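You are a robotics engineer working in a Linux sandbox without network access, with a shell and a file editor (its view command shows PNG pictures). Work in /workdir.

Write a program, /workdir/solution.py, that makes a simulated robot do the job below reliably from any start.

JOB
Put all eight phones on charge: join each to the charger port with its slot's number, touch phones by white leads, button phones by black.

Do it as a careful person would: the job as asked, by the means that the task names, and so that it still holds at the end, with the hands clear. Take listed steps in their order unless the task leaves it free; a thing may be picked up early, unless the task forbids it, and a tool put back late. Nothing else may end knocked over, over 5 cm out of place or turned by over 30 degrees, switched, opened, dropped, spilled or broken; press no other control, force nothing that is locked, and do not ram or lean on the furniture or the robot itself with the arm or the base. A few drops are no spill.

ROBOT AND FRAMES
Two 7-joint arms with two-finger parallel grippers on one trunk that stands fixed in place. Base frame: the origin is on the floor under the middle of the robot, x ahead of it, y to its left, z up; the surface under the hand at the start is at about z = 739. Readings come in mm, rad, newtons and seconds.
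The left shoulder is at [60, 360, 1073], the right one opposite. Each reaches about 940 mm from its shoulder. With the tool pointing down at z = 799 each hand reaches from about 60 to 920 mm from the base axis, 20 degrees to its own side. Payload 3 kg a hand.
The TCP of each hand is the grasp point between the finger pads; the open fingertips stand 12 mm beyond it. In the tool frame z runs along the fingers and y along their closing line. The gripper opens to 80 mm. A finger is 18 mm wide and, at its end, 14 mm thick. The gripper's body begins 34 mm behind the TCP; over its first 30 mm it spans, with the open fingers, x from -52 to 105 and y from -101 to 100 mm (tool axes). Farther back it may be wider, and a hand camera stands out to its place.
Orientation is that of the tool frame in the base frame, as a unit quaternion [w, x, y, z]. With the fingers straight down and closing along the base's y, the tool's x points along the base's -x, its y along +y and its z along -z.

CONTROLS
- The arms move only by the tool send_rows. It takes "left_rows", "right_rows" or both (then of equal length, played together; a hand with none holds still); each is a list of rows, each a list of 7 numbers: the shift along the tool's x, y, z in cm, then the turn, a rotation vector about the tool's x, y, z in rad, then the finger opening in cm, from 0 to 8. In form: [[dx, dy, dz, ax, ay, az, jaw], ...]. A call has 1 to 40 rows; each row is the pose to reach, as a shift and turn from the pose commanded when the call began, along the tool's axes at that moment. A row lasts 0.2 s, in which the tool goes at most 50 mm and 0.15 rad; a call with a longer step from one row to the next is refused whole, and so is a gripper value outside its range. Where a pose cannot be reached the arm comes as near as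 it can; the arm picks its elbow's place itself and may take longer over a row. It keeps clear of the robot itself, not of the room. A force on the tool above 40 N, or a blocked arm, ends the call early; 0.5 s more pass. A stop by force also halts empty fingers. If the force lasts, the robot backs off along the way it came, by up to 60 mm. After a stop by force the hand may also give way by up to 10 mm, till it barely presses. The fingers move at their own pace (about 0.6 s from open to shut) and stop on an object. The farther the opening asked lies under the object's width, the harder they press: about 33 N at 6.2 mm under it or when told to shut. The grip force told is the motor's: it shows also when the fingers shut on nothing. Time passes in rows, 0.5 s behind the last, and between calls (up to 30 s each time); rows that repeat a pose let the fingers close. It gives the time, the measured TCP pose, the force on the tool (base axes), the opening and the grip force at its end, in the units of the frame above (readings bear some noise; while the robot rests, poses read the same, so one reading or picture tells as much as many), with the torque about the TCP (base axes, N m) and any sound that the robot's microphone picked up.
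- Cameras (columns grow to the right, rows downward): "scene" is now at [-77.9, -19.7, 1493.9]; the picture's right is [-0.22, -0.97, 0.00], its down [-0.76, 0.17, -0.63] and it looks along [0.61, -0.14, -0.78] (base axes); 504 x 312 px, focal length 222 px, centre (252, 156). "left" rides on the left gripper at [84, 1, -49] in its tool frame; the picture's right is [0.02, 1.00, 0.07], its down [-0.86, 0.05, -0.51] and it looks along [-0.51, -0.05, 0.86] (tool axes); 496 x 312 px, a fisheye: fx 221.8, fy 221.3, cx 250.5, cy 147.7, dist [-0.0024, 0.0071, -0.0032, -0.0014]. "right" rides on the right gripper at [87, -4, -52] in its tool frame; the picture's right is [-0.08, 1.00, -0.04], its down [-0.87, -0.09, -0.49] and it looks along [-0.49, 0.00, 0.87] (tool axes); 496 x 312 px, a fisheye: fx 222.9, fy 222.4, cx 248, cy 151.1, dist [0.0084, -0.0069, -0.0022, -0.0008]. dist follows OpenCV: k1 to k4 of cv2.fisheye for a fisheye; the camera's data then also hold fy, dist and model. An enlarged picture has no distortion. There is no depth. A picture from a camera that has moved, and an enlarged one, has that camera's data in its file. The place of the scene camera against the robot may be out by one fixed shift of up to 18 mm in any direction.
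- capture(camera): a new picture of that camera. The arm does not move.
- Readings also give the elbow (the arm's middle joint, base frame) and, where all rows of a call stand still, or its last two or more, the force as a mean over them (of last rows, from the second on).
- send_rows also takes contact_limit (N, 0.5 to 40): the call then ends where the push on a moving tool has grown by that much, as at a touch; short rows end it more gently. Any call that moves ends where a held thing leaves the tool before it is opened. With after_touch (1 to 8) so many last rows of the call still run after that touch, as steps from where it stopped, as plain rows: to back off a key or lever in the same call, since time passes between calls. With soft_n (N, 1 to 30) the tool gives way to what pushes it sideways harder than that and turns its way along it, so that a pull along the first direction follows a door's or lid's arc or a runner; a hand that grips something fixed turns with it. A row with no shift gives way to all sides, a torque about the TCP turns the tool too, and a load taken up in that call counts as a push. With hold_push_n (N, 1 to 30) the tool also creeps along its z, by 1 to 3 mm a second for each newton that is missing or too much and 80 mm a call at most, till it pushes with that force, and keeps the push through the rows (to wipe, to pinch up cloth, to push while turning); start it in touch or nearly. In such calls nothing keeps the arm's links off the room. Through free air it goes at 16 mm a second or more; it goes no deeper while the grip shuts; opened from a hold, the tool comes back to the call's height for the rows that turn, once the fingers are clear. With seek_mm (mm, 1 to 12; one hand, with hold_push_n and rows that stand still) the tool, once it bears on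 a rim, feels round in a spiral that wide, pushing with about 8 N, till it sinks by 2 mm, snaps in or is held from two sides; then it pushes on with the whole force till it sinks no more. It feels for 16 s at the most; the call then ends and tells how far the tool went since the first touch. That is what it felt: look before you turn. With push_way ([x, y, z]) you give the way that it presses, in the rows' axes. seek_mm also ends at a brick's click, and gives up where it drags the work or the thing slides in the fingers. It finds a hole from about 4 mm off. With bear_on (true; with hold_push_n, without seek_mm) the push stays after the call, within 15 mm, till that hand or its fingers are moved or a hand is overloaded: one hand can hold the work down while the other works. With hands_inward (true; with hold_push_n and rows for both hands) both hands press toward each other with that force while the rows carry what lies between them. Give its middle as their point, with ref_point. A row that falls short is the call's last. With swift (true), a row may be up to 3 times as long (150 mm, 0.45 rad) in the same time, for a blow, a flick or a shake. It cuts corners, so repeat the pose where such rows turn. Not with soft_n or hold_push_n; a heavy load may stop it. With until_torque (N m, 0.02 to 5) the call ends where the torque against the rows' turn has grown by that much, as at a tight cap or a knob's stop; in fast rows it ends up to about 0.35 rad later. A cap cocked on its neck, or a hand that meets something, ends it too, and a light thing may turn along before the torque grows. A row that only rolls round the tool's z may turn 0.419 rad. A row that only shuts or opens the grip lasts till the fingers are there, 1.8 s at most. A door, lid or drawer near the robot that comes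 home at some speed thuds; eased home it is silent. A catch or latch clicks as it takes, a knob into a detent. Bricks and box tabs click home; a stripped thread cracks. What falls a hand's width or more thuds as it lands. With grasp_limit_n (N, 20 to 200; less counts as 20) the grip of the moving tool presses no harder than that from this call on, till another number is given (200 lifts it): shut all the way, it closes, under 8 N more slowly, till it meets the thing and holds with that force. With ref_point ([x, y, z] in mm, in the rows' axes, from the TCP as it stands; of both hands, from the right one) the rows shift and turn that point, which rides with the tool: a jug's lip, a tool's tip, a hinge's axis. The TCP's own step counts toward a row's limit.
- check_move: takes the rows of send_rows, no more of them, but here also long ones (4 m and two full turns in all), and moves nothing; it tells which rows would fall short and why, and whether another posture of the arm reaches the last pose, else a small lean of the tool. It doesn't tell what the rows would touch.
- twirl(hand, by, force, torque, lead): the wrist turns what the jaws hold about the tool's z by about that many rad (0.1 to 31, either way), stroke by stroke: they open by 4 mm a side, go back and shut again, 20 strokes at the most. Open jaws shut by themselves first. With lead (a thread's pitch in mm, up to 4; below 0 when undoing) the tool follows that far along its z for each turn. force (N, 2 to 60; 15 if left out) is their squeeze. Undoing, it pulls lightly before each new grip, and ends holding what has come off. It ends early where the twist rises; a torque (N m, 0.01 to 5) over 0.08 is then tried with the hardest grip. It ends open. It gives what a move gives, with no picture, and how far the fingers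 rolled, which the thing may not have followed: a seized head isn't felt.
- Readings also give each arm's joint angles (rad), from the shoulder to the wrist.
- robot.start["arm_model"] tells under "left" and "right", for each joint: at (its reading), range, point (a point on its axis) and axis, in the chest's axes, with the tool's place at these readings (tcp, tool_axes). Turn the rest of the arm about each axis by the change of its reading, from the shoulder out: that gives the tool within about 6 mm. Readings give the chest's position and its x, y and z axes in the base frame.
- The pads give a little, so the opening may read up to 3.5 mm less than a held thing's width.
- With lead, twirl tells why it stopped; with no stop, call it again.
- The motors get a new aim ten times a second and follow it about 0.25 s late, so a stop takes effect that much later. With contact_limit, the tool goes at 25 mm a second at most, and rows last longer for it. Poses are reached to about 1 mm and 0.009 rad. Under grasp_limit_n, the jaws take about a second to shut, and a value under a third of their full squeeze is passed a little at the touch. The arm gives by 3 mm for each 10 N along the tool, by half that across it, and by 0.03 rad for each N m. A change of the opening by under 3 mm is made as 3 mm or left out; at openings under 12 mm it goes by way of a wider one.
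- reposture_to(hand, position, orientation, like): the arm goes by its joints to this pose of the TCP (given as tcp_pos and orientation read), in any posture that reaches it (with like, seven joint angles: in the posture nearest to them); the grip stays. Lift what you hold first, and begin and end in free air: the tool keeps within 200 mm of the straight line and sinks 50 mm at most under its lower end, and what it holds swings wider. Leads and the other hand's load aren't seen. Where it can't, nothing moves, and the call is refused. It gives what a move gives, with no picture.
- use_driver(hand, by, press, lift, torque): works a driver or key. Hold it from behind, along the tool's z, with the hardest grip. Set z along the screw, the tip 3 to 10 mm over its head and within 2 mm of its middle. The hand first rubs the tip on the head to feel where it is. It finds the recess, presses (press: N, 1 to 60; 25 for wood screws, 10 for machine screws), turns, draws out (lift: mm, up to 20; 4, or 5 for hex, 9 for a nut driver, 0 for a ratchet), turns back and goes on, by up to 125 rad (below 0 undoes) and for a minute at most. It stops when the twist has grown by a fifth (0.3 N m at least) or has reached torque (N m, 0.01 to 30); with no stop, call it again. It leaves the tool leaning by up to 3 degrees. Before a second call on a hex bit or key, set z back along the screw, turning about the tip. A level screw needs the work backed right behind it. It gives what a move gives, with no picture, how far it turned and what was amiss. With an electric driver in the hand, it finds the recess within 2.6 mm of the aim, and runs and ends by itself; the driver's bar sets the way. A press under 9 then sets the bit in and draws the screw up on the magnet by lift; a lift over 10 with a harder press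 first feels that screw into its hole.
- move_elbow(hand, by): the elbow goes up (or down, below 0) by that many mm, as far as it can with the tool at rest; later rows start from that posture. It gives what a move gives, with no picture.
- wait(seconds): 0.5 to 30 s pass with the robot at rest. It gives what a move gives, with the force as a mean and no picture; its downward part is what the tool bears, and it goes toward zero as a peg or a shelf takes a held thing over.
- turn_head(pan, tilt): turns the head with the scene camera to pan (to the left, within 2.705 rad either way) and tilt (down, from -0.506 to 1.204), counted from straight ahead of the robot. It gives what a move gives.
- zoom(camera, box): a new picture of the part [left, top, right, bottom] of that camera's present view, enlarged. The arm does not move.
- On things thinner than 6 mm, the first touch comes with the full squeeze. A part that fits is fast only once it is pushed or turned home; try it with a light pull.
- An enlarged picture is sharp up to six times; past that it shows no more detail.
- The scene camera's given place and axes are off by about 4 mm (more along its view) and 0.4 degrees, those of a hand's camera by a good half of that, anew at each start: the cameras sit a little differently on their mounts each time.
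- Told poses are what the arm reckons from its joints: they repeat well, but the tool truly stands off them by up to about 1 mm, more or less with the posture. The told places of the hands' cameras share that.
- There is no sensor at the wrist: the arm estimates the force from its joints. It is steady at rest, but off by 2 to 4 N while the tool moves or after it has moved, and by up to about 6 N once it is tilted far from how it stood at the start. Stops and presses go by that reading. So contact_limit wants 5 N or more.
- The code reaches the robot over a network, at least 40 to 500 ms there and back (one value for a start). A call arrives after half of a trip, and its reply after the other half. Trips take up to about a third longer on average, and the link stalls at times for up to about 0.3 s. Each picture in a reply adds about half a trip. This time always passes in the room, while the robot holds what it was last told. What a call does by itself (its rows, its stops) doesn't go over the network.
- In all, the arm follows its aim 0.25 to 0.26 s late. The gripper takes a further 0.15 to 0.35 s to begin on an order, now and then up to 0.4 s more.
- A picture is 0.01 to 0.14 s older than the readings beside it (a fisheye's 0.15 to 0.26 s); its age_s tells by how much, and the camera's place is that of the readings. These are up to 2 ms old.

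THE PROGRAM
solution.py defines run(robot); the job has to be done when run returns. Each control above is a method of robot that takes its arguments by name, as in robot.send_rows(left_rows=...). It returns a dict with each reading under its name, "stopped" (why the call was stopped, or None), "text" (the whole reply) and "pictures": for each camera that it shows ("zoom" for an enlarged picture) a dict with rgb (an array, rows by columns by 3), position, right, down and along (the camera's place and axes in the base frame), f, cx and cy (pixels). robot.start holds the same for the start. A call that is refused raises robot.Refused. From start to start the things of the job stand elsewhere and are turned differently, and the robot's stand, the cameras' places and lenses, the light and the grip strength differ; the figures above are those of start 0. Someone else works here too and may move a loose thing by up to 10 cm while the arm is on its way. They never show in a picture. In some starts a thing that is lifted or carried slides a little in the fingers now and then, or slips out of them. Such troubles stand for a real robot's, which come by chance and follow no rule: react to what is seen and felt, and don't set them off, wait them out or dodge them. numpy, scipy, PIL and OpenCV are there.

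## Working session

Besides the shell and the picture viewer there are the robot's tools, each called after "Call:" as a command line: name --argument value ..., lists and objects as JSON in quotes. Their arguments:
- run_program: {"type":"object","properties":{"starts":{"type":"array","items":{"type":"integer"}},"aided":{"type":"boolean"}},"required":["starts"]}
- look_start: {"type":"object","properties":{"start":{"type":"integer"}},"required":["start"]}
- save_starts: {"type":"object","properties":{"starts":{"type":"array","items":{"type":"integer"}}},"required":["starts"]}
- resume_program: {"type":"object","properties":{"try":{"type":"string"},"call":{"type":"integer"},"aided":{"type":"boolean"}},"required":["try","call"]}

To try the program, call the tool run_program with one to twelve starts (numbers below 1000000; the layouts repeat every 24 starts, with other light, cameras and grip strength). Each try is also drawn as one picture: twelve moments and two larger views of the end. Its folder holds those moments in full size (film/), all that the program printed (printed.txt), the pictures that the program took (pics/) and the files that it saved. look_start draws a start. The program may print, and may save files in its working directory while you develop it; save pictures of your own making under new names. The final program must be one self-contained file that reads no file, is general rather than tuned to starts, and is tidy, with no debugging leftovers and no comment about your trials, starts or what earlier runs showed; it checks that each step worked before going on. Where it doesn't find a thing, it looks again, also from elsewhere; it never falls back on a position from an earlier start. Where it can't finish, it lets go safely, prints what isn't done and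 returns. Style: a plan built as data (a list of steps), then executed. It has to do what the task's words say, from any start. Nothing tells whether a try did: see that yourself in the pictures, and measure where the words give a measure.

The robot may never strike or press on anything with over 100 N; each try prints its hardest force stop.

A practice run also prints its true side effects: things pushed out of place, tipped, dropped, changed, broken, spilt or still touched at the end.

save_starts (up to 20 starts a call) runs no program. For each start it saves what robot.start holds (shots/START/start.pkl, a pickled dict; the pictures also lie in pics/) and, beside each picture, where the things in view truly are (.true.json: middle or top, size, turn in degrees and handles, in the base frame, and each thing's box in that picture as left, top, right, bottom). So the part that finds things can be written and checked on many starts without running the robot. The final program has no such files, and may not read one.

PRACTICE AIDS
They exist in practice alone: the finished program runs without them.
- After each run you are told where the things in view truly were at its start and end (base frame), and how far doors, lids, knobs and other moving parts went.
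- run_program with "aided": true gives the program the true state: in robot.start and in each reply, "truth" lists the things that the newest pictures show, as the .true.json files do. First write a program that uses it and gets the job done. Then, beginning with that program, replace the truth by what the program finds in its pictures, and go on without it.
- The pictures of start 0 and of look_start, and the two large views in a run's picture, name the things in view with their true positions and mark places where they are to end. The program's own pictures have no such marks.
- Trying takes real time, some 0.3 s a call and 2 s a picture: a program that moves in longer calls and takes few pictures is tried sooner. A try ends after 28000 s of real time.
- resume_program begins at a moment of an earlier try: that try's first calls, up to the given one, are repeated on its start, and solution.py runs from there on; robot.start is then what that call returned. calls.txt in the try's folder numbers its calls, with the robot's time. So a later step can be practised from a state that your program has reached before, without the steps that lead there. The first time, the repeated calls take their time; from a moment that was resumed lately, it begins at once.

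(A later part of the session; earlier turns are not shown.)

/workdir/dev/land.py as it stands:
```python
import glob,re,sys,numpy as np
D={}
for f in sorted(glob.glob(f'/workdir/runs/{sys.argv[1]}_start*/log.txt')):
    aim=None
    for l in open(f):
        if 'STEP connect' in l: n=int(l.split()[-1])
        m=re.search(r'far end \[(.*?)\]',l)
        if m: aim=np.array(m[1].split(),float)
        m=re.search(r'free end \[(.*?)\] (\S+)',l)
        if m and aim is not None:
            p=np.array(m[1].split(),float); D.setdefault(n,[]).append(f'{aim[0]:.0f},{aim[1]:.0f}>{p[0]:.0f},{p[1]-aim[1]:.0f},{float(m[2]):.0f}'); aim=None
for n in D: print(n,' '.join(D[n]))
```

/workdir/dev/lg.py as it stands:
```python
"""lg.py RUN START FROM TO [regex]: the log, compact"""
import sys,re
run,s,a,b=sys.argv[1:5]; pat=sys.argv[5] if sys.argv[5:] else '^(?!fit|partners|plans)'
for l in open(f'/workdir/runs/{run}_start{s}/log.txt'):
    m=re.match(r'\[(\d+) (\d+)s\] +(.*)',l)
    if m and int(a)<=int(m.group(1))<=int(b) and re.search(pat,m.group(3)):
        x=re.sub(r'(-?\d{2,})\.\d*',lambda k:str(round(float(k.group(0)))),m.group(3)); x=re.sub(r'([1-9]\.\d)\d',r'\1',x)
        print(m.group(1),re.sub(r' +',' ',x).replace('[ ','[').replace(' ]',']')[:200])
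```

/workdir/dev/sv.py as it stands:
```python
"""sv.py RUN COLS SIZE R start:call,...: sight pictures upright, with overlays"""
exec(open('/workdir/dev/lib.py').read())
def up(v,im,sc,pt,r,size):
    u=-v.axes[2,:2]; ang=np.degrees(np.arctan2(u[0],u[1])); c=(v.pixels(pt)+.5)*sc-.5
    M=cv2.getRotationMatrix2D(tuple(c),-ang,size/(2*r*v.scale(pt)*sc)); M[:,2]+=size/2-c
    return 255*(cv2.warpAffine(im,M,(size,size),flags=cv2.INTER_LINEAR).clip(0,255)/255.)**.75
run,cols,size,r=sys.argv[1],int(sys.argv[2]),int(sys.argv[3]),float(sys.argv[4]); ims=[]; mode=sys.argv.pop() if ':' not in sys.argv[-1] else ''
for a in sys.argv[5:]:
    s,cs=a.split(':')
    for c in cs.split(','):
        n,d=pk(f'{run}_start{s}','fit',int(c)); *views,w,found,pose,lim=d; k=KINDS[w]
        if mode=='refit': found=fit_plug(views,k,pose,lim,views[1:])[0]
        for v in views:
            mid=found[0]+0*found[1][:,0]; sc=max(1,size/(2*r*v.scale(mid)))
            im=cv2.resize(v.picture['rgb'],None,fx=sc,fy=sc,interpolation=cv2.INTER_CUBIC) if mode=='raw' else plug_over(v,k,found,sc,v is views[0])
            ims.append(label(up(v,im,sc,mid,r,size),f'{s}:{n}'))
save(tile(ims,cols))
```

Call:
run_program --starts '[38,39,40,41,42,43,44,45,46,47,26,32]'

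```text
start 38: the program ran to its end; ended at 2498 s after 1709 calls; force stops 0; side effects: none; picture: runs/026_start38/film.png
truly, at the start (base frame, mm): charging lead middle [538.0, 218.0, 752.0]; charger plug middle [502.0, 114.0, 750.0], turned 174.0 degrees; phone plug middle [544.0, 111.0, 750.0], turned 174.0 degrees; charging lead middle [542.0, 283.0, 748.0]; charger plug middle [557.0, 173.0, 750.0], turned -161.0 degrees; phone plug middle [597.0, 188.0, 750.0], turned -161.0 degrees; charging lead middle [507.0, -450.0, 748.0]; charger plug middle [499.0, -340.0, 750.0], turned -6.0 degrees; phone plug middle [540.0, -345.0, 750.0], turned -6.0 degrees; charging lead middle [659.0, -365.0, 748.0]; phone plug middle [701.0, -264.0, 750.0], turned -11.0 degrees; charging lead middle [310.0, 194.0, 748.0]; charger plug middle [318.0, 83.0, 750.0], turned -165.0 degrees; phone plug middle [359.0, 91.0, 751.0], turned -165.0 degrees; charging lead middle [446.0, 292.0, 748.0]; charger plug middle [437.0, 182.0, 750.0], turned -174.0 degrees
truly, at the end (base frame, mm): charging lead middle [553.0, -103.0, 854.0]; charger plug middle [461.0, -39.0, 788.0], turned -90.0 degrees; phone plug middle [625.0, -127.0, 920.0], turned 88.0 degrees; charging lead middle [536.0, -178.0, 874.0]; charger plug middle [461.0, -70.0, 788.0], turned -90.0 degrees; phone plug middle [625.0, -215.0, 920.0], turned 90.0 degrees; charging lead middle [529.0, -57.0, 872.0]; charger plug middle [460.0, -10.0, 788.0], turned -89.0 degrees; phone plug middle [625.0, -39.0, 920.0], turned -90.0 degrees; charging lead middle [532.0, 31.0, 869.0]; charger plug middle [461.0, 21.0, 788.0], turned -89.0 degrees; phone plug middle [624.0, 49.0, 920.0], turned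 91.0 degrees; charging lead middle [511.0, -211.0, 838.0]; charger plug middle [461.0, -189.0, 788.0], turned -89.0 degrees; phone plug middle [553.0, -215.0, 883.0], turned 90.0 degrees; charging lead middle [510.0, -185.0, 846.0]
Not done: connect 5

start 39: the program ran to its end; ended at 2814 s after 1858 calls; force stops 1, the hardest at 40 N; side effects: none; picture: runs/026_start39/film.png
truly, at the start (base frame, mm): charging lead middle [504.0, 279.0, 742.0]; charger plug middle [439.0, 189.0, 744.0], turned 155.0 degrees; phone plug middle [477.0, 173.0, 744.0], turned 155.0 degrees; charging lead middle [607.0, 270.0, 742.0]; charger plug middle [561.0, 169.0, 744.0], turned 166.0 degrees; phone plug middle [602.0, 160.0, 744.0], turned 166.0 degrees; charging lead middle [463.0, -377.0, 742.0]; charger plug middle [442.0, -267.0, 744.0], turned 0.0 degrees; phone plug middle [484.0, -270.0, 744.0], turned 0.0 degrees; charging lead middle [535.0, -423.0, 742.0]; charger plug middle [536.0, -312.0, 744.0], turned -11.0 degrees; phone plug middle [577.0, -321.0, 744.0], turned -11.0 degrees; charging lead middle [309.0, 309.0, 745.0]; charger plug middle [274.0, 206.0, 744.0], turned 167.0 degrees; phone plug middle [314.0, 194.0, 744.0], turned 167.0 degrees; charging lead middle [313.0, 211.0, 742.0]
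truly, at the end (base frame, mm): charging lead middle [493.0, -163.0, 857.0]; charger plug middle [404.0, -63.0, 782.0], turned -87.0 degrees; phone plug middle [571.0, -205.0, 914.0], turned 90.0 degrees; charging lead middle [492.0, -94.0, 852.0]; charger plug middle [403.0, -33.0, 782.0], turned -89.0 degrees; phone plug middle [569.0, -117.0, 914.0], turned 90.0 degrees; charging lead middle [483.0, -9.0, 892.0]; charger plug middle [402.0, 29.0, 782.0], turned -88.0 degrees; phone plug middle [565.0, 59.0, 914.0], turned 92.0 degrees; charging lead middle [479.0, -50.0, 874.0]; charger plug middle [403.0, -3.0, 782.0], turned -89.0 degrees; phone plug middle [567.0, -30.0, 914.0], turned -89.0 degrees; charging lead middle [454.0, -198.0, 833.0]; charger plug middle [407.0, -182.0, 782.0], turned -87.0 degrees; phone plug middle [499.0, -207.0, 876.0], turned 92.0 degrees; charging lead middle [470.0, -171.0, 836.0]

start 40: the program ran to its end; ended at 2194 s after 1643 calls; force stops 0; side effects: none; picture: runs/026_start40/film.png
truly, at the start (base frame, mm): charging lead middle [653.0, 168.0, 750.0]; charger plug middle [584.0, 81.0, 752.0], turned 161.0 degrees; phone plug middle [646.0, 54.0, 751.0], turned 163.0 degrees; charging lead middle [752.0, 61.0, 749.0]; phone plug middle [807.0, -33.0, 751.0], turned -161.0 degrees; charging lead middle [579.0, -504.0, 750.0]; charger plug middle [567.0, -395.0, 751.0], turned -4.0 degrees; phone plug middle [608.0, -400.0, 751.0], turned -4.0 degrees; charging lead middle [721.0, -585.0, 749.0]; charger plug middle [692.0, -478.0, 751.0], turned 4.0 degrees; phone plug middle [734.0, -476.0, 751.0], turned 4.0 degrees; charging lead middle [477.0, 74.0, 749.0]; charger plug middle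 [453.0, -35.0, 751.0], turned 178.0 degrees; phone plug middle [495.0, -38.0, 752.0], turned 178.0 degrees; charging lead middle [595.0, 107.0, 749.0]; charger plug middle [569.0, -5.0, 751.0], turned 177.0 degrees
truly, at the end (base frame, mm): charging lead middle [605.0, -291.0, 876.0]; charger plug middle [542.0, -181.0, 790.0], turned -96.0 degrees; phone plug middle [692.0, -344.0, 921.0], turned 83.0 degrees; charging lead middle [620.0, -224.0, 871.0]; charger plug middle [546.0, -152.0, 790.0], turned 84.0 degrees; phone plug middle [700.0, -257.0, 921.0], turned 84.0 degrees; charging lead middle [615.0, -109.0, 883.0]; charger plug middle [553.0, -91.0, 789.0], turned -95.0 degrees; phone plug middle [718.0, -82.0, 921.0], turned -96.0 degrees; charging lead middle [615.0, -193.0, 895.0]; charger plug middle [549.0, -122.0, 789.0], turned -95.0 degrees; phone plug middle [709.0, -169.0, 921.0], turned 83.0 degrees; charging lead middle [571.0, -316.0, 840.0]; charger plug middle [531.0, -301.0, 789.0], turned -95.0 degrees; phone plug middle [619.0, -336.0, 883.0], turned 83.0 degrees; charging lead middle [585.0, -292.0, 846.0]

start 41: the program ran to its end; ended at 3114 s after 2023 calls; force stops 0; side effects: none; picture: runs/026_start41/film.png
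truly, at the start (base frame, mm): charging lead middle [495.0, 235.0, 751.0]; charger plug middle [473.0, 131.0, 753.0], turned 176.0 degrees; phone plug middle [488.0, 126.0, 753.0], turned 173.0 degrees; charging lead middle [662.0, 115.0, 751.0]; charger plug middle [641.0, 6.0, 753.0], turned -180.0 degrees; phone plug middle [683.0, 8.0, 753.0], turned -180.0 degrees; charging lead middle [486.0, -421.0, 751.0]; charger plug middle [476.0, -310.0, 753.0], turned -5.0 degrees; phone plug middle [517.0, -316.0, 753.0], turned -5.0 degrees; charging lead middle [681.0, -288.0, 751.0]; phone plug middle [690.0, -179.0, 753.0], turned 7.0 degrees; charging lead middle [252.0, 152.0, 751.0]; charger plug middle [260.0, 41.0, 753.0], turned -165.0 degrees; phone plug middle [301.0, 50.0, 754.0], turned -165.0 degrees; charging lead middle [413.0, 176.0, 751.0]; charger plug middle [350.0, 83.0, 753.0], turned 156.0 degrees
truly, at the end (base frame, mm): charging lead middle [518.0, -187.0, 866.0]; charger plug middle [424.0, -91.0, 791.0], turned -85.0 degrees; phone plug middle [598.0, -225.0, 923.0], turned 94.0 degrees; charging lead middle [494.0, -115.0, 883.0]; charger plug middle [421.0, -61.0, 791.0], turned 96.0 degrees; phone plug middle [592.0, -137.0, 923.0], turned 95.0 degrees; charging lead middle [516.0, -87.0, 877.0]; charger plug middle [419.0, -31.0, 791.0], turned -84.0 degrees; phone plug middle [585.0, -49.0, 923.0], turned 95.0 degrees; charging lead middle [494.0, -29.0, 894.0]; charger plug middle [417.0, 0.0, 791.0], turned -85.0 degrees; phone plug middle [578.0, 38.0, 923.0], turned 95.0 degrees; charging lead middle [481.0, -219.0, 843.0]; charger plug middle [433.0, -209.0, 791.0], turned -85.0 degrees; phone plug middle [526.0, -229.0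, 885.0], turned 95.0 degrees; charging lead middle [482.0, -171.0, 847.0]

start 42: the program ran to its end; ended at 3099 s after 2334 calls; force stops 1, the hardest at 51 N; side effects: none; picture: runs/026_start42/film.png
truly, at the start (base frame, mm): charging lead middle [626.0, 144.0, 749.0]; charger plug middle [586.0, 41.0, 751.0], turned 170.0 degrees; phone plug middle [628.0, 35.0, 751.0], turned 170.0 degrees; charging lead middle [780.0, 41.0, 749.0]; charging lead middle [551.0, -495.0, 750.0]; charger plug middle [559.0, -379.0, 751.0], turned -13.0 degrees; phone plug middle [600.0, -403.0, 751.0], turned -8.0 degrees; charging lead middle [716.0, -438.0, 749.0]; charging lead middle [462.0, 158.0, 749.0]; charger plug middle [412.0, 59.0, 751.0], turned 164.0 degrees; phone plug middle [451.0, 45.0, 752.0], turned 164.0 degrees; charging lead middle [470.0, 60.0, 749.0]; charger plug middle [425.0, -42.0, 751.0], turned -164.0 degrees; phone plug middle [466.0, -33.0, 751.0], turned -164.0 degrees; charging lead middle [343.0, -453.0, 749.0]; charger plug middle [372.0, -346.0, 751.0], turned -26.0 degrees
truly, at the end (base frame, mm): charging lead middle [615.0, -193.0, 859.0]; charger plug middle [535.0, -134.0, 789.0], turned 87.0 degrees; phone plug middle [691.0, -235.0, 921.0], turned 85.0 degrees; charging lead middle [603.0, -270.0, 866.0]; charger plug middle [533.0, -164.0, 789.0], turned -94.0 degrees; phone plug middle [684.0, -323.0, 921.0], turned 84.0 degrees; charging lead middle [608.0, -81.0, 875.0]; charger plug middle [540.0, -73.0, 789.0], turned -94.0 degrees; phone plug middle [705.0, -59.0, 922.0], turned -94.0 degrees; charging lead middle [608.0, -145.0, 885.0]; charger plug middle [537.0, -104.0, 788.0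], turned 86.0 degrees; phone plug middle [699.0, -147.0, 921.0], turned -94.0 degrees; charging lead middle [527.0, -314.0, 858.0]; charger plug middle [524.0, -284.0, 789.0], turned -94.0 degrees; phone plug middle [612.0, -316.0, 883.0], turned 84.0 degrees; charging lead middle [586.0, -228.0, 844.0]

start 43: the program ran to its end; ended at 2963 s after 1954 calls; force stops 0; side effects: none; picture: runs/026_start43/film.png
truly, at the start (base frame, mm): charging lead middle [565.0, 191.0, 740.0]; charger plug middle [534.0, 92.0, 742.0], turned -180.0 degrees; phone plug middle [572.0, 77.0, 742.0], turned -179.0 degrees; charging lead middle [733.0, 202.0, 740.0]; charger plug middle [696.0, 98.0, 742.0], turned 171.0 degrees; phone plug middle [737.0, 92.0, 742.0], turned 171.0 degrees; charging lead middle [483.0, -440.0, 740.0]; charger plug middle [482.0, -329.0, 742.0], turned -10.0 degrees; phone plug middle [523.0, -337.0, 742.0], turned -10.0 degrees; charging lead middle [656.0, -488.0, 740.0]; charger plug middle [658.0, -377.0, 742.0], turned -12.0 degrees; phone plug middle [699.0, -387.0, 742.0], turned -12.0 degrees; charging lead middle [333.0, 99.0, 740.0]; charger plug middle [355.0, -9.0, 742.0], turned -158.0 degrees; phone plug middle [395.0, 4.0, 742.0], turned -158.0 degrees; charging lead middle [475.0, 175.0, 740.0]
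truly, at the end (base frame, mm): charging lead middle [573.0, -195.0, 874.0]; charger plug middle [469.0, -109.0, 780.0], turned -96.0 degrees; phone plug middle [616.0, -274.0, 912.0], turned -97.0 degrees; charging lead middle [544.0, -150.0, 863.0]; charger plug middle [473.0, -79.0, 780.0], turned -96.0 degrees; phone plug middle [626.0, -185.0, 912.0], turned 84.0 degrees; charging lead middle [537.0, -90.0, 881.0]; charger plug middle [477.0, -49.0, 780.0], turned -95.0 degrees; phone plug middle [636.0, -98.0, 912.0], turned -98.0 degrees; charging lead middle [538.0, -53.0, 887.0]; charger plug middle [480.0, -18.0, 780.0], turned -96.0 degrees; phone plug middle [645.0, -10.0, 912.0], turned 84.0 degrees; charging lead middle [502.0, -244.0, 832.0]; charger plug middle [457.0, -226.0, 780.0], turned -96.0 degrees; phone plug middle [544.0, -264.0, 874.0], turned 83.0 degrees; charging lead middle [511.0, -202.0, 845.0]

start 44: the program ran to its end; ended at 3470 s after 2641 calls; force stops 2, the hardest at 42 N; side effects: none; picture: runs/026_start44/film.png
truly, at the start (base frame, mm): charging lead middle [476.0, 315.0, 752.0]; charger plug middle [490.0, 207.0, 754.0], turned -161.0 degrees; phone plug middle [530.0, 217.0, 753.0], turned -160.0 degrees; charging lead middle [593.0, 291.0, 751.0]; charger plug middle [597.0, 180.0, 754.0], turned -167.0 degrees; phone plug middle [638.0, 191.0, 753.0], turned -167.0 degrees; charging lead middle [558.0, -441.0, 751.0]; charger plug middle [509.0, -342.0, 754.0], turned 16.0 degrees; phone plug middle [549.0, -331.0, 753.0], turned 16.0 degrees; charging lead middle [621.0, -412.0, 751.0]; charger plug middle [595.0, -304.0, 754.0], turned 3.0 degrees; phone plug middle [637.0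, -304.0, 753.0], turned 3.0 degrees; charging lead middle [324.0, 141.0, 751.0]; charger plug middle [328.0, 30.0, 754.0], turned -167.0 degrees; phone plug middle [369.0, 37.0, 754.0], turned -167.0 degrees; charging lead middle [423.0, 262.0, 751.0]
truly, at the end (base frame, mm): charging lead middle [513.0, 84.0, 796.0]; charger plug middle [463.0, -14.0, 793.0], turned -89.0 degrees; phone plug middle [588.0, 49.0, 810.0], turned 4.0 degrees; charging lead middle [550.0, -140.0, 876.0]; charger plug middle [463.0, -43.0, 791.0], turned -88.0 degrees; phone plug middle [631.0, -187.0, 923.0], turned 89.0 degrees; charging lead middle [537.0, -16.0, 883.0]; charger plug middle [462.0, 15.0, 791.0], turned -88.0 degrees; phone plug middle [627.0, -11.0, 923.0], turned -89.0 degrees; charging lead middle [530.0, 40.0, 882.0]; charger plug middle [461.0, 47.0, 791.0], turned -88.0 degrees; phone plug middle [624.0, 76.0, 923.0], turned -90.0 degrees; charging lead middle [515.0, -175.0, 842.0]; charger plug middle [466.0, -165.0, 791.0], turned -89.0 degrees; phone plug middle [558.0, -189.0, 887.0], turned 92.0 degrees; charging lead middle [520.0, -142.0, 847.0]
Not done: connect 3

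start 45: the program ran to its end; ended at 2863 s after 1661 calls; force stops 0; side effects: none; picture: runs/026_start45/film.png
truly, at the start (base frame, mm): charging lead middle [463.0, 297.0, 744.0]; charger plug middle [473.0, 187.0, 747.0], turned -164.0 degrees; phone plug middle [513.0, 200.0, 746.0], turned -164.0 degrees; charging lead middle [613.0, 208.0, 744.0]; charger plug middle [659.0, 105.0, 747.0], turned -135.0 degrees; phone plug middle [688.0, 135.0, 746.0], turned -135.0 degrees; charging lead middle [560.0, -388.0, 745.0]; charger plug middle [519.0, -287.0, 747.0], turned 9.0 degrees; phone plug middle [560.0, -276.0, 746.0], turned 10.0 degrees; charging lead middle [647.0, -395.0, 744.0]; charger plug middle [638.0, -284.0, 747.0], turned -6.0 degrees; phone plug middle [680.0, -290.0, 746.0], turned -6.0 degrees; charging lead middle [327.0, 161.0, 744.0]; charger plug middle [308.0, 52.0, 747.0], turned -179.0 degrees; phone plug middle [350.0, 50.0, 747.0], turned -179.0 degrees; charging lead middle [363.0, 300.0, 744.0]
truly, at the end (base frame, mm): charging lead middle [551.0, -123.0, 862.0]; charger plug middle [456.0, -31.0, 784.0], turned -84.0 degrees; phone plug middle [635.0, -159.0, 916.0], turned 96.0 degrees; charging lead middle [536.0, -64.0, 878.0]; charger plug middle [453.0, -1.0, 785.0], turned -83.0 degrees; phone plug middle [626.0, -71.0, 916.0], turned 95.0 degrees; charging lead middle [539.0, -21.0, 888.0]; charger plug middle [450.0, 29.0, 784.0], turned -83.0 degrees; phone plug middle [616.0, 17.0, 916.0], turned 96.0 degrees; charging lead middle [524.0, 54.0, 874.0]; charger plug middle [447.0, 60.0, 784.0], turned -83.0 degrees; phone plug middle [607.0, 104.0, 916.0], turned -84.0 degrees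; charging lead middle [518.0, -157.0, 832.0]; charger plug middle [469.0, -148.0, 784.0], turned -83.0 degrees; phone plug middle [563.0, -166.0, 878.0], turned 96.0 degrees; charging lead middle [522.0, -137.0, 846.0]

start 46: the program ran to its end; ended at 189 s after 136 calls; force stops 0; side effects: none; picture: runs/026_start46/film.png
truly, at the start (base frame, mm): charging lead middle [624.0, 56.0, 739.0]; charger plug middle [581.0, -46.0, 741.0], turned 168.0 degrees; phone plug middle [623.0, -54.0, 741.0], turned 168.0 degrees; charging lead middle [829.0, 39.0, 739.0]; charger plug middle [777.0, -47.0, 741.0], turned 142.0 degrees; phone plug middle [810.0, -72.0, 741.0], turned 142.0 degrees; charging lead middle [570.0, -587.0, 739.0]; charger plug middle [541.0, -480.0, 741.0], turned 4.0 degrees; phone plug middle [583.0, -478.0, 741.0], turned 4.0 degrees; charging lead middle [694.0, -629.0, 739.0]; charger plug middle [623.0, -545.0, 741.0], turned 30.0 degrees; phone plug middle [660.0, -526.0, 741.0], turned 30.0 degrees; charging lead middle [438.0, 148.0, 739.0]; charger plug middle [432.0, 57.0, 741.0], turned 169.0 degrees; phone plug middle [473.0, 47.0, 742.0], turned 169.0 degrees; charging lead middle [386.0, -27.0, 739.0]
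truly, at the end (base frame, mm): charging lead middle [624.0, 56.0, 739.0]; charger plug middle [581.0, -46.0, 741.0], turned 168.0 degrees; phone plug middle [623.0, -54.0, 741.0], turned 168.0 degrees; charging lead middle [829.0, 39.0, 739.0]; charger plug middle [777.0, -47.0, 741.0], turned 142.0 degrees; phone plug middle [810.0, -72.0, 741.0], turned 142.0 degrees; charging lead middle [570.0, -587.0, 739.0]; charger plug middle [541.0, -480.0, 741.0], turned 4.0 degrees; phone plug middle [583.0, -478.0, 741.0], turned 4.0 degrees; charging lead middle [694.0, -629.0, 739.0]; charger plug middle [623.0, -545.0, 741.0], turned 30.0 degrees; phone plug middle [660.0, -526.0, 741.0], turned 30.0 degrees; charging lead middle [438.0, 148.0, 739.0]; charger plug middle [432.0, 57.0, 741.0], turned 169.0 degrees; phone plug middle [473.0, 47.0, 742.0], turned 169.0 degrees; charging lead middle [386.0, -27.0, 739.0]
Not done: calibrate

start 47: the program ran to its end; ended at 4821 s after 3700 calls; force stops 2, the hardest at 113 N; side effects: none; picture: runs/026_start47/film.png
truly, at the start (base frame, mm): charging lead middle [511.0, 222.0, 735.0]; charger plug middle [547.0, 121.0, 737.0], turned -145.0 degrees; phone plug middle [588.0, 139.0, 737.0], turned -149.0 degrees; charging lead middle [766.0, 216.0, 735.0]; charger plug middle [753.0, 106.0, 737.0], turned -176.0 degrees; phone plug middle [795.0, 110.0, 737.0], turned -176.0 degrees; charging lead middle [612.0, -393.0, 735.0]; charger plug middle [582.0, -287.0, 737.0], turned 5.0 degrees; phone plug middle [623.0, -284.0, 737.0], turned 5.0 degrees; charging lead middle [744.0, -395.0, 735.0]; charger plug middle [757.0, -286.0, 737.0], turned -18.0 degrees; phone plug middle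 [797.0, -300.0, 737.0], turned -18.0 degrees; charging lead middle [450.0, 198.0, 739.0]; charger plug middle [414.0, 95.0, 737.0], turned 170.0 degrees; phone plug middle [455.0, 85.0, 738.0], turned 170.0 degrees; charging lead middle [426.0, 279.0, 736.0]
truly, at the end (base frame, mm): charging lead middle [451.0, 573.0, 759.0]; charger plug middle [493.0, 578.0, 749.0], turned 66.0 degrees; phone plug middle [386.0, 571.0, 745.0], turned 32.0 degrees; charging lead middle [615.0, -125.0, 877.0]; charger plug middle [524.0, -51.0, 775.0], turned -86.0 degrees; phone plug middle [693.0, -187.0, 907.0], turned 95.0 degrees; charging lead middle [607.0, -75.0, 868.0]; charger plug middle [523.0, -22.0, 776.0], turned -87.0 degrees; phone plug middle [692.0, -99.0, 907.0], turned -89.0 degrees; charging lead middle [604.0, -10.0, 867.0]; charger plug middle [521.0, 10.0, 775.0], turned -85.0 degrees; phone plug middle [686.0, -11.0, 907.0], turned 93.0 degrees; charging lead middle [591.0, -219.0, 819.0]; charger plug middle [531.0, -170.0, 775.0], turned -87.0 degrees; phone plug middle [625.0, -191.0, 869.0], turned -174.0 degrees; charging lead middle [572.0, -159.0, 825.0]
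Not done: connect 1

start 26: the program ran to its end; ended at 2743 s after 1683 calls; force stops 1, the hardest at 40 N; side effects: none; picture: runs/026_start26/film.png
truly, at the start (base frame, mm): charging lead middle [497.0, 367.0, 736.0]; charger plug middle [460.0, 262.0, 738.0], turned 171.0 degrees; phone plug middle [501.0, 257.0, 738.0], turned 171.0 degrees; charging lead middle [619.0, 374.0, 736.0]; charger plug middle [572.0, 274.0, 738.0], turned 166.0 degrees; phone plug middle [613.0, 265.0, 738.0], turned 166.0 degrees; charging lead middle [530.0, -320.0, 736.0]; charger plug middle [520.0, -210.0, 738.0], turned -6.0 degrees; phone plug middle [562.0, -215.0, 738.0], turned -6.0 degrees; charging lead middle [765.0, -154.0, 736.0]; charging lead middle [311.0, 308.0, 736.0]; charger plug middle [299.0, 198.0, 738.0], turned -175.0 degrees; phone plug middle [341.0, 199.0, 738.0], turned -175.0 degrees; charging lead middle [375.0, 310.0, 736.0]; charger plug middle [382.0, 200.0, 738.0], turned -166.0 degrees; phone plug middle [423.0, 208.0, 738.0], turned -166.0 degrees
truly, at the end (base frame, mm): charging lead middle [557.0, -64.0, 868.0]; charger plug middle [460.0, 19.0, 775.0], turned -81.0 degrees; phone plug middle [641.0, -107.0, 908.0], turned 97.0 degrees; charging lead middle [546.0, 2.0, 854.0]; charger plug middle [457.0, 48.0, 776.0], turned -83.0 degrees; phone plug middle [630.0, -21.0, 907.0], turned 97.0 degrees; charging lead middle [544.0, 32.0, 875.0]; charger plug middle [453.0, 78.0, 778.0], turned -82.0 degrees; phone plug middle [619.0, 67.0, 908.0], turned -84.0 degrees; charging lead middle [531.0, 103.0, 879.0]; charger plug middle [450.0, 109.0, 775.0], turned -82.0 degrees; phone plug middle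 [609.0, 154.0, 908.0], turned -83.0 degrees; charging lead middle [507.0, -131.0, 821.0]; charger plug middle [474.0, -101.0, 776.0], turned -84.0 degrees; phone plug middle [568.0, -116.0, 871.0], turned 97.0 degrees; charging lead middle [510.0, -73.0, 824.0]

start 32: the program ran to its end; ended at 2596 s after 1793 calls; force stops 0; side effects: none; picture: runs/026_start32/film.png
truly, at the start (base frame, mm): charging lead middle [523.0, 267.0, 746.0]; charger plug middle [487.0, 162.0, 748.0], turned 172.0 degrees; phone plug middle [529.0, 158.0, 747.0], turned 172.0 degrees; charging lead middle [704.0, 299.0, 746.0]; charger plug middle [642.0, 212.0, 748.0], turned 147.0 degrees; phone plug middle [678.0, 190.0, 747.0], turned 147.0 degrees; charging lead middle [546.0, -364.0, 746.0]; charger plug middle [498.0, -265.0, 748.0], turned 15.0 degrees; phone plug middle [539.0, -255.0, 747.0], turned 15.0 degrees; charging lead middle [747.0, -250.0, 748.0]; phone plug middle [727.0, -140.0, 747.0], turned 39.0 degrees; charging lead middle [284.0, 187.0, 745.0]; charger plug middle [320.0, 82.0, 748.0], turned -150.0 degrees; phone plug middle [357.0, 101.0, 748.0], turned -150.0 degrees; charging lead middle [358.0, 274.0, 746.0]; charger plug middle [372.0, 164.0, 748.0], turned -162.0 degrees
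truly, at the end (base frame, mm): charging lead middle [549.0, -54.0, 864.0]; charger plug middle [463.0, 3.0, 786.0], turned -90.0 degrees; phone plug middle [627.0, -84.0, 917.0], turned 91.0 degrees; charging lead middle [567.0, -94.0, 879.0]; charger plug middle [463.0, -27.0, 785.0], turned -89.0 degrees; phone plug middle [628.0, -172.0, 917.0], turned -88.0 degrees; charging lead middle [543.0, -26.0, 888.0]; charger plug middle [462.0, 33.0, 786.0], turned -89.0 degrees; phone plug middle [627.0, 4.0, 918.0], turned 90.0 degrees; charging lead middle [540.0, 47.0, 878.0]; charger plug middle [463.0, 65.0, 786.0], turned -89.0 degrees; phone plug middle [625.0, 92.0, 918.0], turned -89.0 degrees; charging lead middle [511.0, -165.0, 834.0]; charger plug middle [464.0, -147.0, 786.0], turned -89.0 degrees; phone plug middle [556.0, -172.0, 880.0], turned 91.0 degrees; charging lead middle [509.0, -109.0, 836.0]
```

```bash
cd /workdir; cp -r parts parts_026; python dev/sum.py 026; python dev/land.py 026 | cut -c1-300; python dev/lg.py 026 46 0 140 | cut -c1-220 | head -30
```

```text
26 (2737s): #8@39 C P #7@199 C P #6@359 m C UNPLUG@506 HEARD@514 !515:END ROLLED@555 C P #5@689 m C P #4@905 C P2 #3@1077 r C P #2@1237 m C ROLLED@1397 P #1@1444 sm C ROLLED@1630 P
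32 (2591s): #8@39 C P #7@219 C P #6@380 m C P #5@593 m ROLLED@668 C2 P #4@819 C2 r !1020:NOGO s P #3@1141 m C P #2@1340 m C P #1@1546 m SHORT@1572 m r C ROLLED@1738 REFUSED@1746 P
38 (2493s): #8@39 C P #7@205 C P #6@363 m C P #5@571 m HEARD@635 !666:READY !713:READY !760:READY !808:READY !855:READY !902:READY #4@902 m C P #3@1091 m C P #2@1291 m C ROLLED@1448 REFUSED@1457 P #1@1496 s C P
39 (2808s): #8@39 m C P #7@245 C P #6@400 m !651:NOGO m C P #5@870 m C P #4@1074 C4 P #3@1280 REFUSED@1331+ C P #2@1437 m REFUSED@1543 r C r P #1@1650 m C P
40 (2189s): #8@30 C P #7@190 m C P #6@364 m C P #5@566 m C P #4@764 r C2 P #3@940 m ROLLED@998 r C5 P #2@1204 m r C2 P #1@1437 m C ROLLED@1592 REFUSED@1601 P
41 (3108s): #8@39 r C P #7@209 C P #6@367 REFUSED@389 m r C P #5@576 m C P #4@782 m !801:HOLD m C P #3@992 mm ROLLED@1073+ C2 r !1227:NOGO HEARD@1242+ ssss UNPLUG@1367 !1377:END REFUSED@1447 C r P2 #2@1572 m REFUSED@1675 C P #1@1783 mm C P
42 (3094s): #8@34 C3 P #7@229 C P #6@389 m C P #5@594 mmm ROLLED@725 C4 P #4@904 C STOPPED@989 !989:right arm met someth HEARD@990+ UNPLUG@1010 !1019:END mm C P2 #3@1258 m !1328:KIND m !1349:HOLD C P #2@1507 m C !1689:NOGO HEARD@1703 s ROLLED@1750+ !1786:NOGO r !1908:NOGO !1979:NOGO P #1@2064 ss C ROLLED@2282 REFUSED@2291 P
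43 (2957s): #8@39 r C P #7@209 C P #6@369 m C P #5@581 m r C P #4@799 r C2 r !989:NOGO s !1026:MET s !1051:MET s !1071:MET s !1191:NOGO ROLLED@1228 REFUSED@1237 P #3@1276 m C2 STOPPED@1428 HEARD@1428 !1428:right arm met someth ROLLED@1451 r P #2@1502 m r PRESS@1631 ROLLED@1670 REFUSED@1679 P2 #1@1719 mm C P
44 (3465s): #8@39 C P #7@210 m C P #6@387 m r C P #5@602 m C P #4@815 C r !993:NOGO s STOPPED@1031+ !1031:STOP s FORCE@1063 !1064:STOP HEARD@1065+ UNPLUG@1101+ !1108:HOLD C2 !1229:END C P #3@1402 m C4 UNPLUG@1586+ HEARD@1594+ !1595:END sm !1667:HOLD m C s !1834:END m C s !2037:GONE !2064:GONE s !2092:HOLD #2@2096 s STOPPED@2133+ HEARD@2133+ !2133:STOP s FORCE@2169+ !2170:STOP s !2208:STOP m C ROLLED@2365 REFUSED@2373 P #1@2415 m C2 ROLLED@2586 REFUSED@2595 P
45 (2856s): #8@39 C P #7@203 C P #6@362 m C P #5@572 mmm C P #4@855 C P #3@1013 m C P #2@1220 m r C P #1@1423 m C ROLLED@1582 REFUSED@1590 r P2
46 (186s): 
47 (4816s): #8@39 C P #7@201 m r C P #6@398 m C P #5@605 m C P #4@811 m C r STOPPED@1049 r !1063:NOGO sss FORCE@1183+ s UNPLUG@1223+ !1230:fingers met somethin sss HEARD@1323+ s !1374:fingers met somethin mm ROLLED@1461 !1480:fingers met somethin s !1611:NOGO mm C2 s P #3@1912 s ROLLED@1977+ r !2062:NOGO STOPPED@2102 !2102:right arm met someth m C !2319:NOGO s REFUSED@2402 P #2@2444 mm ROLLED@2539+ C UNPLUG@2619 HEARD@2627+ !2628:END s !2666:HOLD REFUSED@2708+ r !2938:NOGO s FORCE@2987 m !3007:HOLD mmsm C !3329:NOGO r P2 #1@3425 !3472:READY !3517:READY !3563:READY !3608:READY !3652:READY !3698:READY
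8 -80,95>-84,-6,100 -80,69>-85,-7,104 -80,95>-80,-5,99 -80,95>-91,-7,108 -80,95>-85,-4,101 -80,95>-81,-6,99 -95,43>-103,-17,109 -80,95>-83,-6,100 -80,95>-81,-1,99 -80,95>-84,-4,100 -80,95>-97,-12,104
7 -80,125>-86,-6,99 -80,125>-84,-2,100 -80,125>-83,-4,98 -80,125>-91,-6,103 -80,125>-89,-6,98 -80,125>-89,-13,104 -80,125>-59,-36,87 -80,125>-87,-10,101 -80,125>-89,1,100 -80,125>-89,-10,102 -80,125>-96,-10,102
6 -80,155>-58,-56,116 -80,155>-109,-63,146 -80,155>-77,6,111 -80,129>-74,14,114 -95,103>-106,18,120 -80,155>-75,5,113 -80,155>-75,10,106 -80,155>-74,6,105 -80,155>-78,-0,114 -80,155>-75,7,111 -80,155>-70,-16,106 -80,155>-80,3,113
5 -95,133>-90,6,111 -80,185>-88,-14,92 -80,185>-75,3,112 -95,133>-97,21,117 -80,185>-76,-0,115 -80,185>-72,-12,109 -95,133>-98,1,104 -95,133>-102,16,106 -80,185>-79,-8,116 -95,133>-94,2,119
4 -80,215>-86,13,115 -80,215>-85,24,129 -80,215>-89,12,116 -80,215>-132,14,114 -80,215>-91,26,128 -80,215>-101,-3,139 -80,215>46,-124,72 -80,189>-92,7,102 -80,215>-91,20,130 -80,215>-85,17,116 -95,163>-44,-72,45 -80,215>-77,20,117 -80,215>-90,15,134 -95,163>-87,17,116 -55,215>-81,-8,144
3 -80,245>-91,6,121 -80,245>-91,17,119 -80,245>-93,10,107 -80,245>-90,4,120 -95,193>-103,15,98 -95,193>-105,25,119 -95,167>-105,-44,-10 -80,245>-78,-15,107 -80,245>-96,7,121 -80,245>-29,-97,26 -110,219>-57,-94,25 -110,167>-87,-24,162 -80,245>-57,-81,107 -80,245>-66,10,112
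2 -80,275>-75,-16,111 -80,275>-68,14,119 -80,275>-82,8,112 -80,275>-106,-44,116 -80,275>-64,16,121 -80,275>-55,-10,92 -80,275>-98,1,127 -80,275>-84,5,115 -80,275>-73,9,110 -80,275>-75,11,121 -80,275>-32,-70,61 -55,275>-56,23,98
1 -80,305>-72,-3,113 -80,305>-63,-10,106 -80,305>-60,-9,107 -80,305>-65,2,98 -80,305>-75,5,111 -80,305>-68,13,121 -80,305>-78,-9,148 -80,305>-62,11,118 -80,305>-73,17,111 -80,305>-84,10,113
0 STEP clear_view
2 STEP find_station
3 STEP calibrate
24 setback the left hand sees too little of the station
24 STEP calibrate
46 setback the left hand sees too little of the station
46 STEP calibrate
68 setback the left hand sees too little of the station
68 STEP calibrate
90 setback the left hand sees too little of the station
90 STEP calibrate
112 setback the left hand sees too little of the station
112 STEP calibrate
134 setback the left hand sees too little of the station
```

```bash
cd /workdir && python dev/lg.py 026 32 935 1021 "fit|probe|no snap|ASKEW|rock|closed|SETB" | cut -c1-150 | head -30; for a in "41 1170 1228" "42 1655 1690" "43 930 990" "44 930 994" "47 1000 1064"; do echo == $a; python dev/lg.py 026 $a "fit|probe|no snap|ASKEW|closed|SETB|STOP" | cut -c1-150 | head -22; done
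```

```text
935 fit 935 16 0.63 [0.22 -0.19 -0.] [-62 -6.5 -0.76]
935 fit 935 12 0.68 [-0. -0.28 -0.] [3.1 1.3 0.4]
943 fit 941 16 0.50 [-0.81 -1.8 2.8] [-63 -2.6 -1.6]
943 fit 941 16 0.46 [0.15 -2.9 1.6] [-0.01 -0. -0.01]
943 fit 941 12 0.68 [0.17 -1.4 -0.85] [-4.3 9.6 -0.]
943 fit 941 12 0.68 [0.49 0.12 -2.8] [0. 0.01 0.]
948 closed left 12 11 33 [-2.1 1.3 -1.]
961 closed right 12 12 33 [2.3 1.7 -0.8]
980 fit 979 12 0.40 [-0.47 -0.72 -1.3] [0. -3.5 0.59]
980 fit 979 12 0.40 [-0.37 -0.73 -1.4] [-0. -4.1 0.63]
983 fit 982 12 0.38 [-0.03 -0.6 -0.28] [0. -0.22 0.5]
986 probe (0, 0) -0.58 [-2.7 -2.8 10] [0.16 -1. 0.58]
990 fit 989 12 0.43 [1.0 -0.02 -2.7] [-0. -7.1 -0.23]
990 fit 989 12 0.43 [1.2 -0.03 -3.4] [-0. -9.7 -0.13]
990 no snap, sunk -0.56 0.33 [0.18 0.91 -0.33]
993 fit 992 12 0.39 [-0.76 -0.2 -2.3] [-0. -8.8 0.24]
993 fit 992 12 0.39 [-0.76 -0.17 -2.4] [0. -9.2 0.16]
997 fit 996 12 0.29 [0.04 -0.09 -0.52] [-0. -4.6 0.46]
1000 probe (0, 0) -1.3 [-4.4 -0.26 12] [-1.1 -0.86 1.3]
1007 rock [0. 1. 0.] 14 [-7.6 -1.0 14]
1008 rock [-0. -1. -0.] 15 [-5.8 -0.34 11]
1009 rock [1. 0. 0.] 15 [-5.8 0.46 11]
1010 rock [-1. -0. -0.] 15 [-5.2 -2.8 12]
1011 rock [0. 0. 0.] 15 [-4.4 -0.46 11]
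1016 fit 1015 12 0.22 [-4.6 0.53 4.3] [0. -12 0.28]
1016 fit 1015 12 0.24 [1.2 -1.0 4.4] [0. -19 0.49]
1016 no snap, sunk 18 18 [-1.5 -0.64 -18]
1019 fit 1018 12 0.28 [-5.0 1.5 -5.5] [-0. -11 -4.3]
1019 fit 1018 12 0.33 [-5.6 0.86 4.5] [0. -31 -6.5]
1019 ASKEW [154 -133 173] [0.05 -0.53 -0.11]
== 41 1170 1228
1172 closed left 12 14 29 [1.9 -1.8 -3.]
1187 closed right 12 12 29 [-3.3 -0.93 4.2]
1207 fit 1206 12 0.45 [-2.6 -0.48 5.8] [0. 8.4 0.26]
1207 fit 1206 12 0.48 [0. -0.57 -1.7] [0. -28 0.6]
1211 fit 1210 12 0.24 [-1.2 -1.6 -0.53] [0. -4.0 0.72]
1214 probe (0, 0) 1.2 [1.3 4.8 11] [-0.02 -0.28 -1.2]
1223 fit 1222 12 0.26 [-5.2 3.1 -3.4] [0. -3.5 0.95]
1223 fit 1222 12 0.31 [-2.1 3.3 -4.8] [0. -28 -0.01]
1223 no snap, sunk 10 6.2 [-3.9 -3.9 -6.2]
1226 fit 1225 12 0.27 [6.1 2.4 6.2] [-0. -11 1.1]
1226 fit 1225 12 0.33 [-11 2.5 3.1] [-0. -32 -0.01]
1226 ASKEW [159 -39 159] [-0.01 -1.0 -0.01]
1227 SETBACK the plug does not go in
== 42 1655 1690
1656 closed left 12 11 36 [-1.8 -2.6 1.]
1670 closed right 12 12 36 [1.6 1.1 0.9]
1688 fit 1687 12 0.38 [-3.0 -1.3 2.9] [-0. 1.5 0.23]
1688 fit 1687 12 0.42 [-2.6 -1.2 4.8] [0. -23 0.32]
1688 ASKEW [162 43 186] [-0. -0.4 0.]
1689 SETBACK the plug does not go in
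== 43 930 990
934 closed left 12 12 42 [-2.3 0.24 -0.1]
948 closed right 12 12 42 [-1.0 1.4 2.1]
966 fit 965 12 0.36 [0.73 -0.2 -1.9] [0. -7.0 0.37]
966 fit 965 12 0.39 [1.1 -0.19 -2.7] [-0. -25 0.45]
970 fit 969 12 0.20 [-1.7 0.4 -0.36] [0. 0.98 0.27]
973 probe (0, 0) 1.3 [-1.1 2.5 11] [-0.02 0.37 -1.3]
985 fit 984 12 0.30 [-2.7 0.07 1.7] [0. 2.6 2.6]
985 fit 984 12 0.34 [-6.4 -0.02 -5.4] [0. -29 2.8]
985 no snap, sunk 7.9 -0.83 [-3.1 -0.22 0.83]
988 fit 987 12 0.35 [-3.4 -1.7 -2.2] [0. -10 -3.2]
988 fit 987 12 0.35 [-3.6 -1.7 -2.5] [-0. -11 -3.2]
988 ASKEW [147 -135 165] [-0.02 -0.69 -0.02]
989 SETBACK the plug does not go in
== 44 930 994
940 closed right 12 12 27 [-2.6 0.94 -2.3]
959 fit 958 12 0.42 [-1.2 0.35 -0.52] [0. -3.7 1.1]
959 fit 958 12 0.42 [-1.2 0.28 -0.84] [-0. -4.8 1.4]
962 fit 961 12 0.39 [0.22 0.34 -0.68] [0. -5.3 -0.44]
965 probe (0, 0) -1.6 [-3.1 3.6 14] [-0.44 0.04 1.6]
968 fit 967 12 0.35 [3.1 -0. 0.43] [0. 2.4 -0.24]
968 fit 967 12 0.36 [8.4 1.4 -4.5] [-0. -32 5.7]
968 no snap, sunk -0.99 2.1 [-0.09 -0.52 -2.1]
971 fit 970 12 0.37 [-2.3 0.12 -3.7] [-0. -11 -0.35]
971 fit 970 12 0.37 [-2.3 0.12 -3.7] [0. -11 -0.35]
974 fit 973 12 0.29 [-0.06 -0.55 0.01] [-0. -0.84 0.42]
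977 probe (0, 0) 2.8 [-2.8 2.5 5.9] [-0.57 -0.2 -2.8]
989 fit 988 12 0.29 [-2.4 0.64 1.9] [-0. 9.4 0.49]
989 fit 988 12 0.31 [-4.6 0.5 -4.7] [0. -24 1.2]
989 no snap, sunk 5.2 -0.91 [-3.9 -1.4 0.91]
992 fit 991 12 0.31 [-3.3 1.2 1.] [0. -1.2 5.2]
992 fit 991 12 0.34 [0.36 0.86 -1.6] [-0. -19 7.6]
992 ASKEW [147 -130 170] [-0.08 -0.74 0.13]
993 SETBACK the plug does not go in
== 47 1000 1064
1001 fit 1000 12 0.45 [2.4 -0.69 2.1] [0. 1.7 0.37]
1001 fit 1000 12 0.45 [1.8 -0.68 2.1] [0. 1.8 0.26]
1004 fit 1003 12 0.44 [-0.39 0.27 -0.29] [-0. -1.8 -0.16]
1007 probe (0, 0) -1.4 [-3.0 -1.4 11] [-0.35 -1.0 1.4]
1011 fit 1010 12 0.45 [2.2 -0.37 -4.5] [0. -11 -0.46]
1011 fit 1010 12 0.48 [2.2 -0.38 -4.5] [-0. -11 -0.31]
1011 no snap, sunk -2.0 -0.19 [0.5 0.75 0.19]
1014 fit 1013 12 0.45 [-2.0 -0.21 -0.25] [-0. -5.3 0.36]
1014 fit 1013 12 0.44 [-1.1 -0.11 5.1] [0. 14 0.31]
1018 fit 1017 12 0.36 [0.52 -0.35 -1.2] [-0. -2.9 1.1]
1021 probe (0, 0) 1.5 [-3.1 -0.92 9.8] [-0.17 0.18 -1.5]
1033 fit 1032 12 0.34 [-3.7 0.35 -0.61] [-0. 1.1 6.0]
1033 fit 1032 12 0.34 [-3.5 1.3 -4.2] [-0. -11 -0.84]
1033 no snap, sunk 4.7 0.84 [0.21 -2.3 -0.84]
1036 fit 1035 12 0.35 [0.44 0.52 -3.0] [0. -1.7 -2.8]
1036 fit 1035 12 0.38 [-9.7 1.8 -2.9] [-0. 8.1 2.5]
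1039 fit 1038 12 0.32 [-0.45 -0.62 -0.61] [0. 0.51 -0.01]
1042 probe (0, 0) -4.0 [-13 3.4 2.8] [-2.7 1.1 4.0]
1049 STOPPED send_rows stopped in row 2 (right hand): the force on the tool passed its limit at 59 N (the readings are from after the stop); the comma
1059 fit 1058 12 0.39 [-3.7 1.6 -0.06] [-0. 5.6 -3.3]
1059 fit 1058 12 0.39 [-3.7 1.6 -0.05] [-0. 5.7 -3.3]
1059 no snap, sunk 8.5 4.6 [-4.7 1.2 -4.6]
```

```bash
cd /workdir && python dev/sv.py 026 6 230 20 32:980,983 42:1688 43:966,970 44:959,962 47:1001,1004 41:1207,1211 45:990 raw
```

```text
(no output)
```

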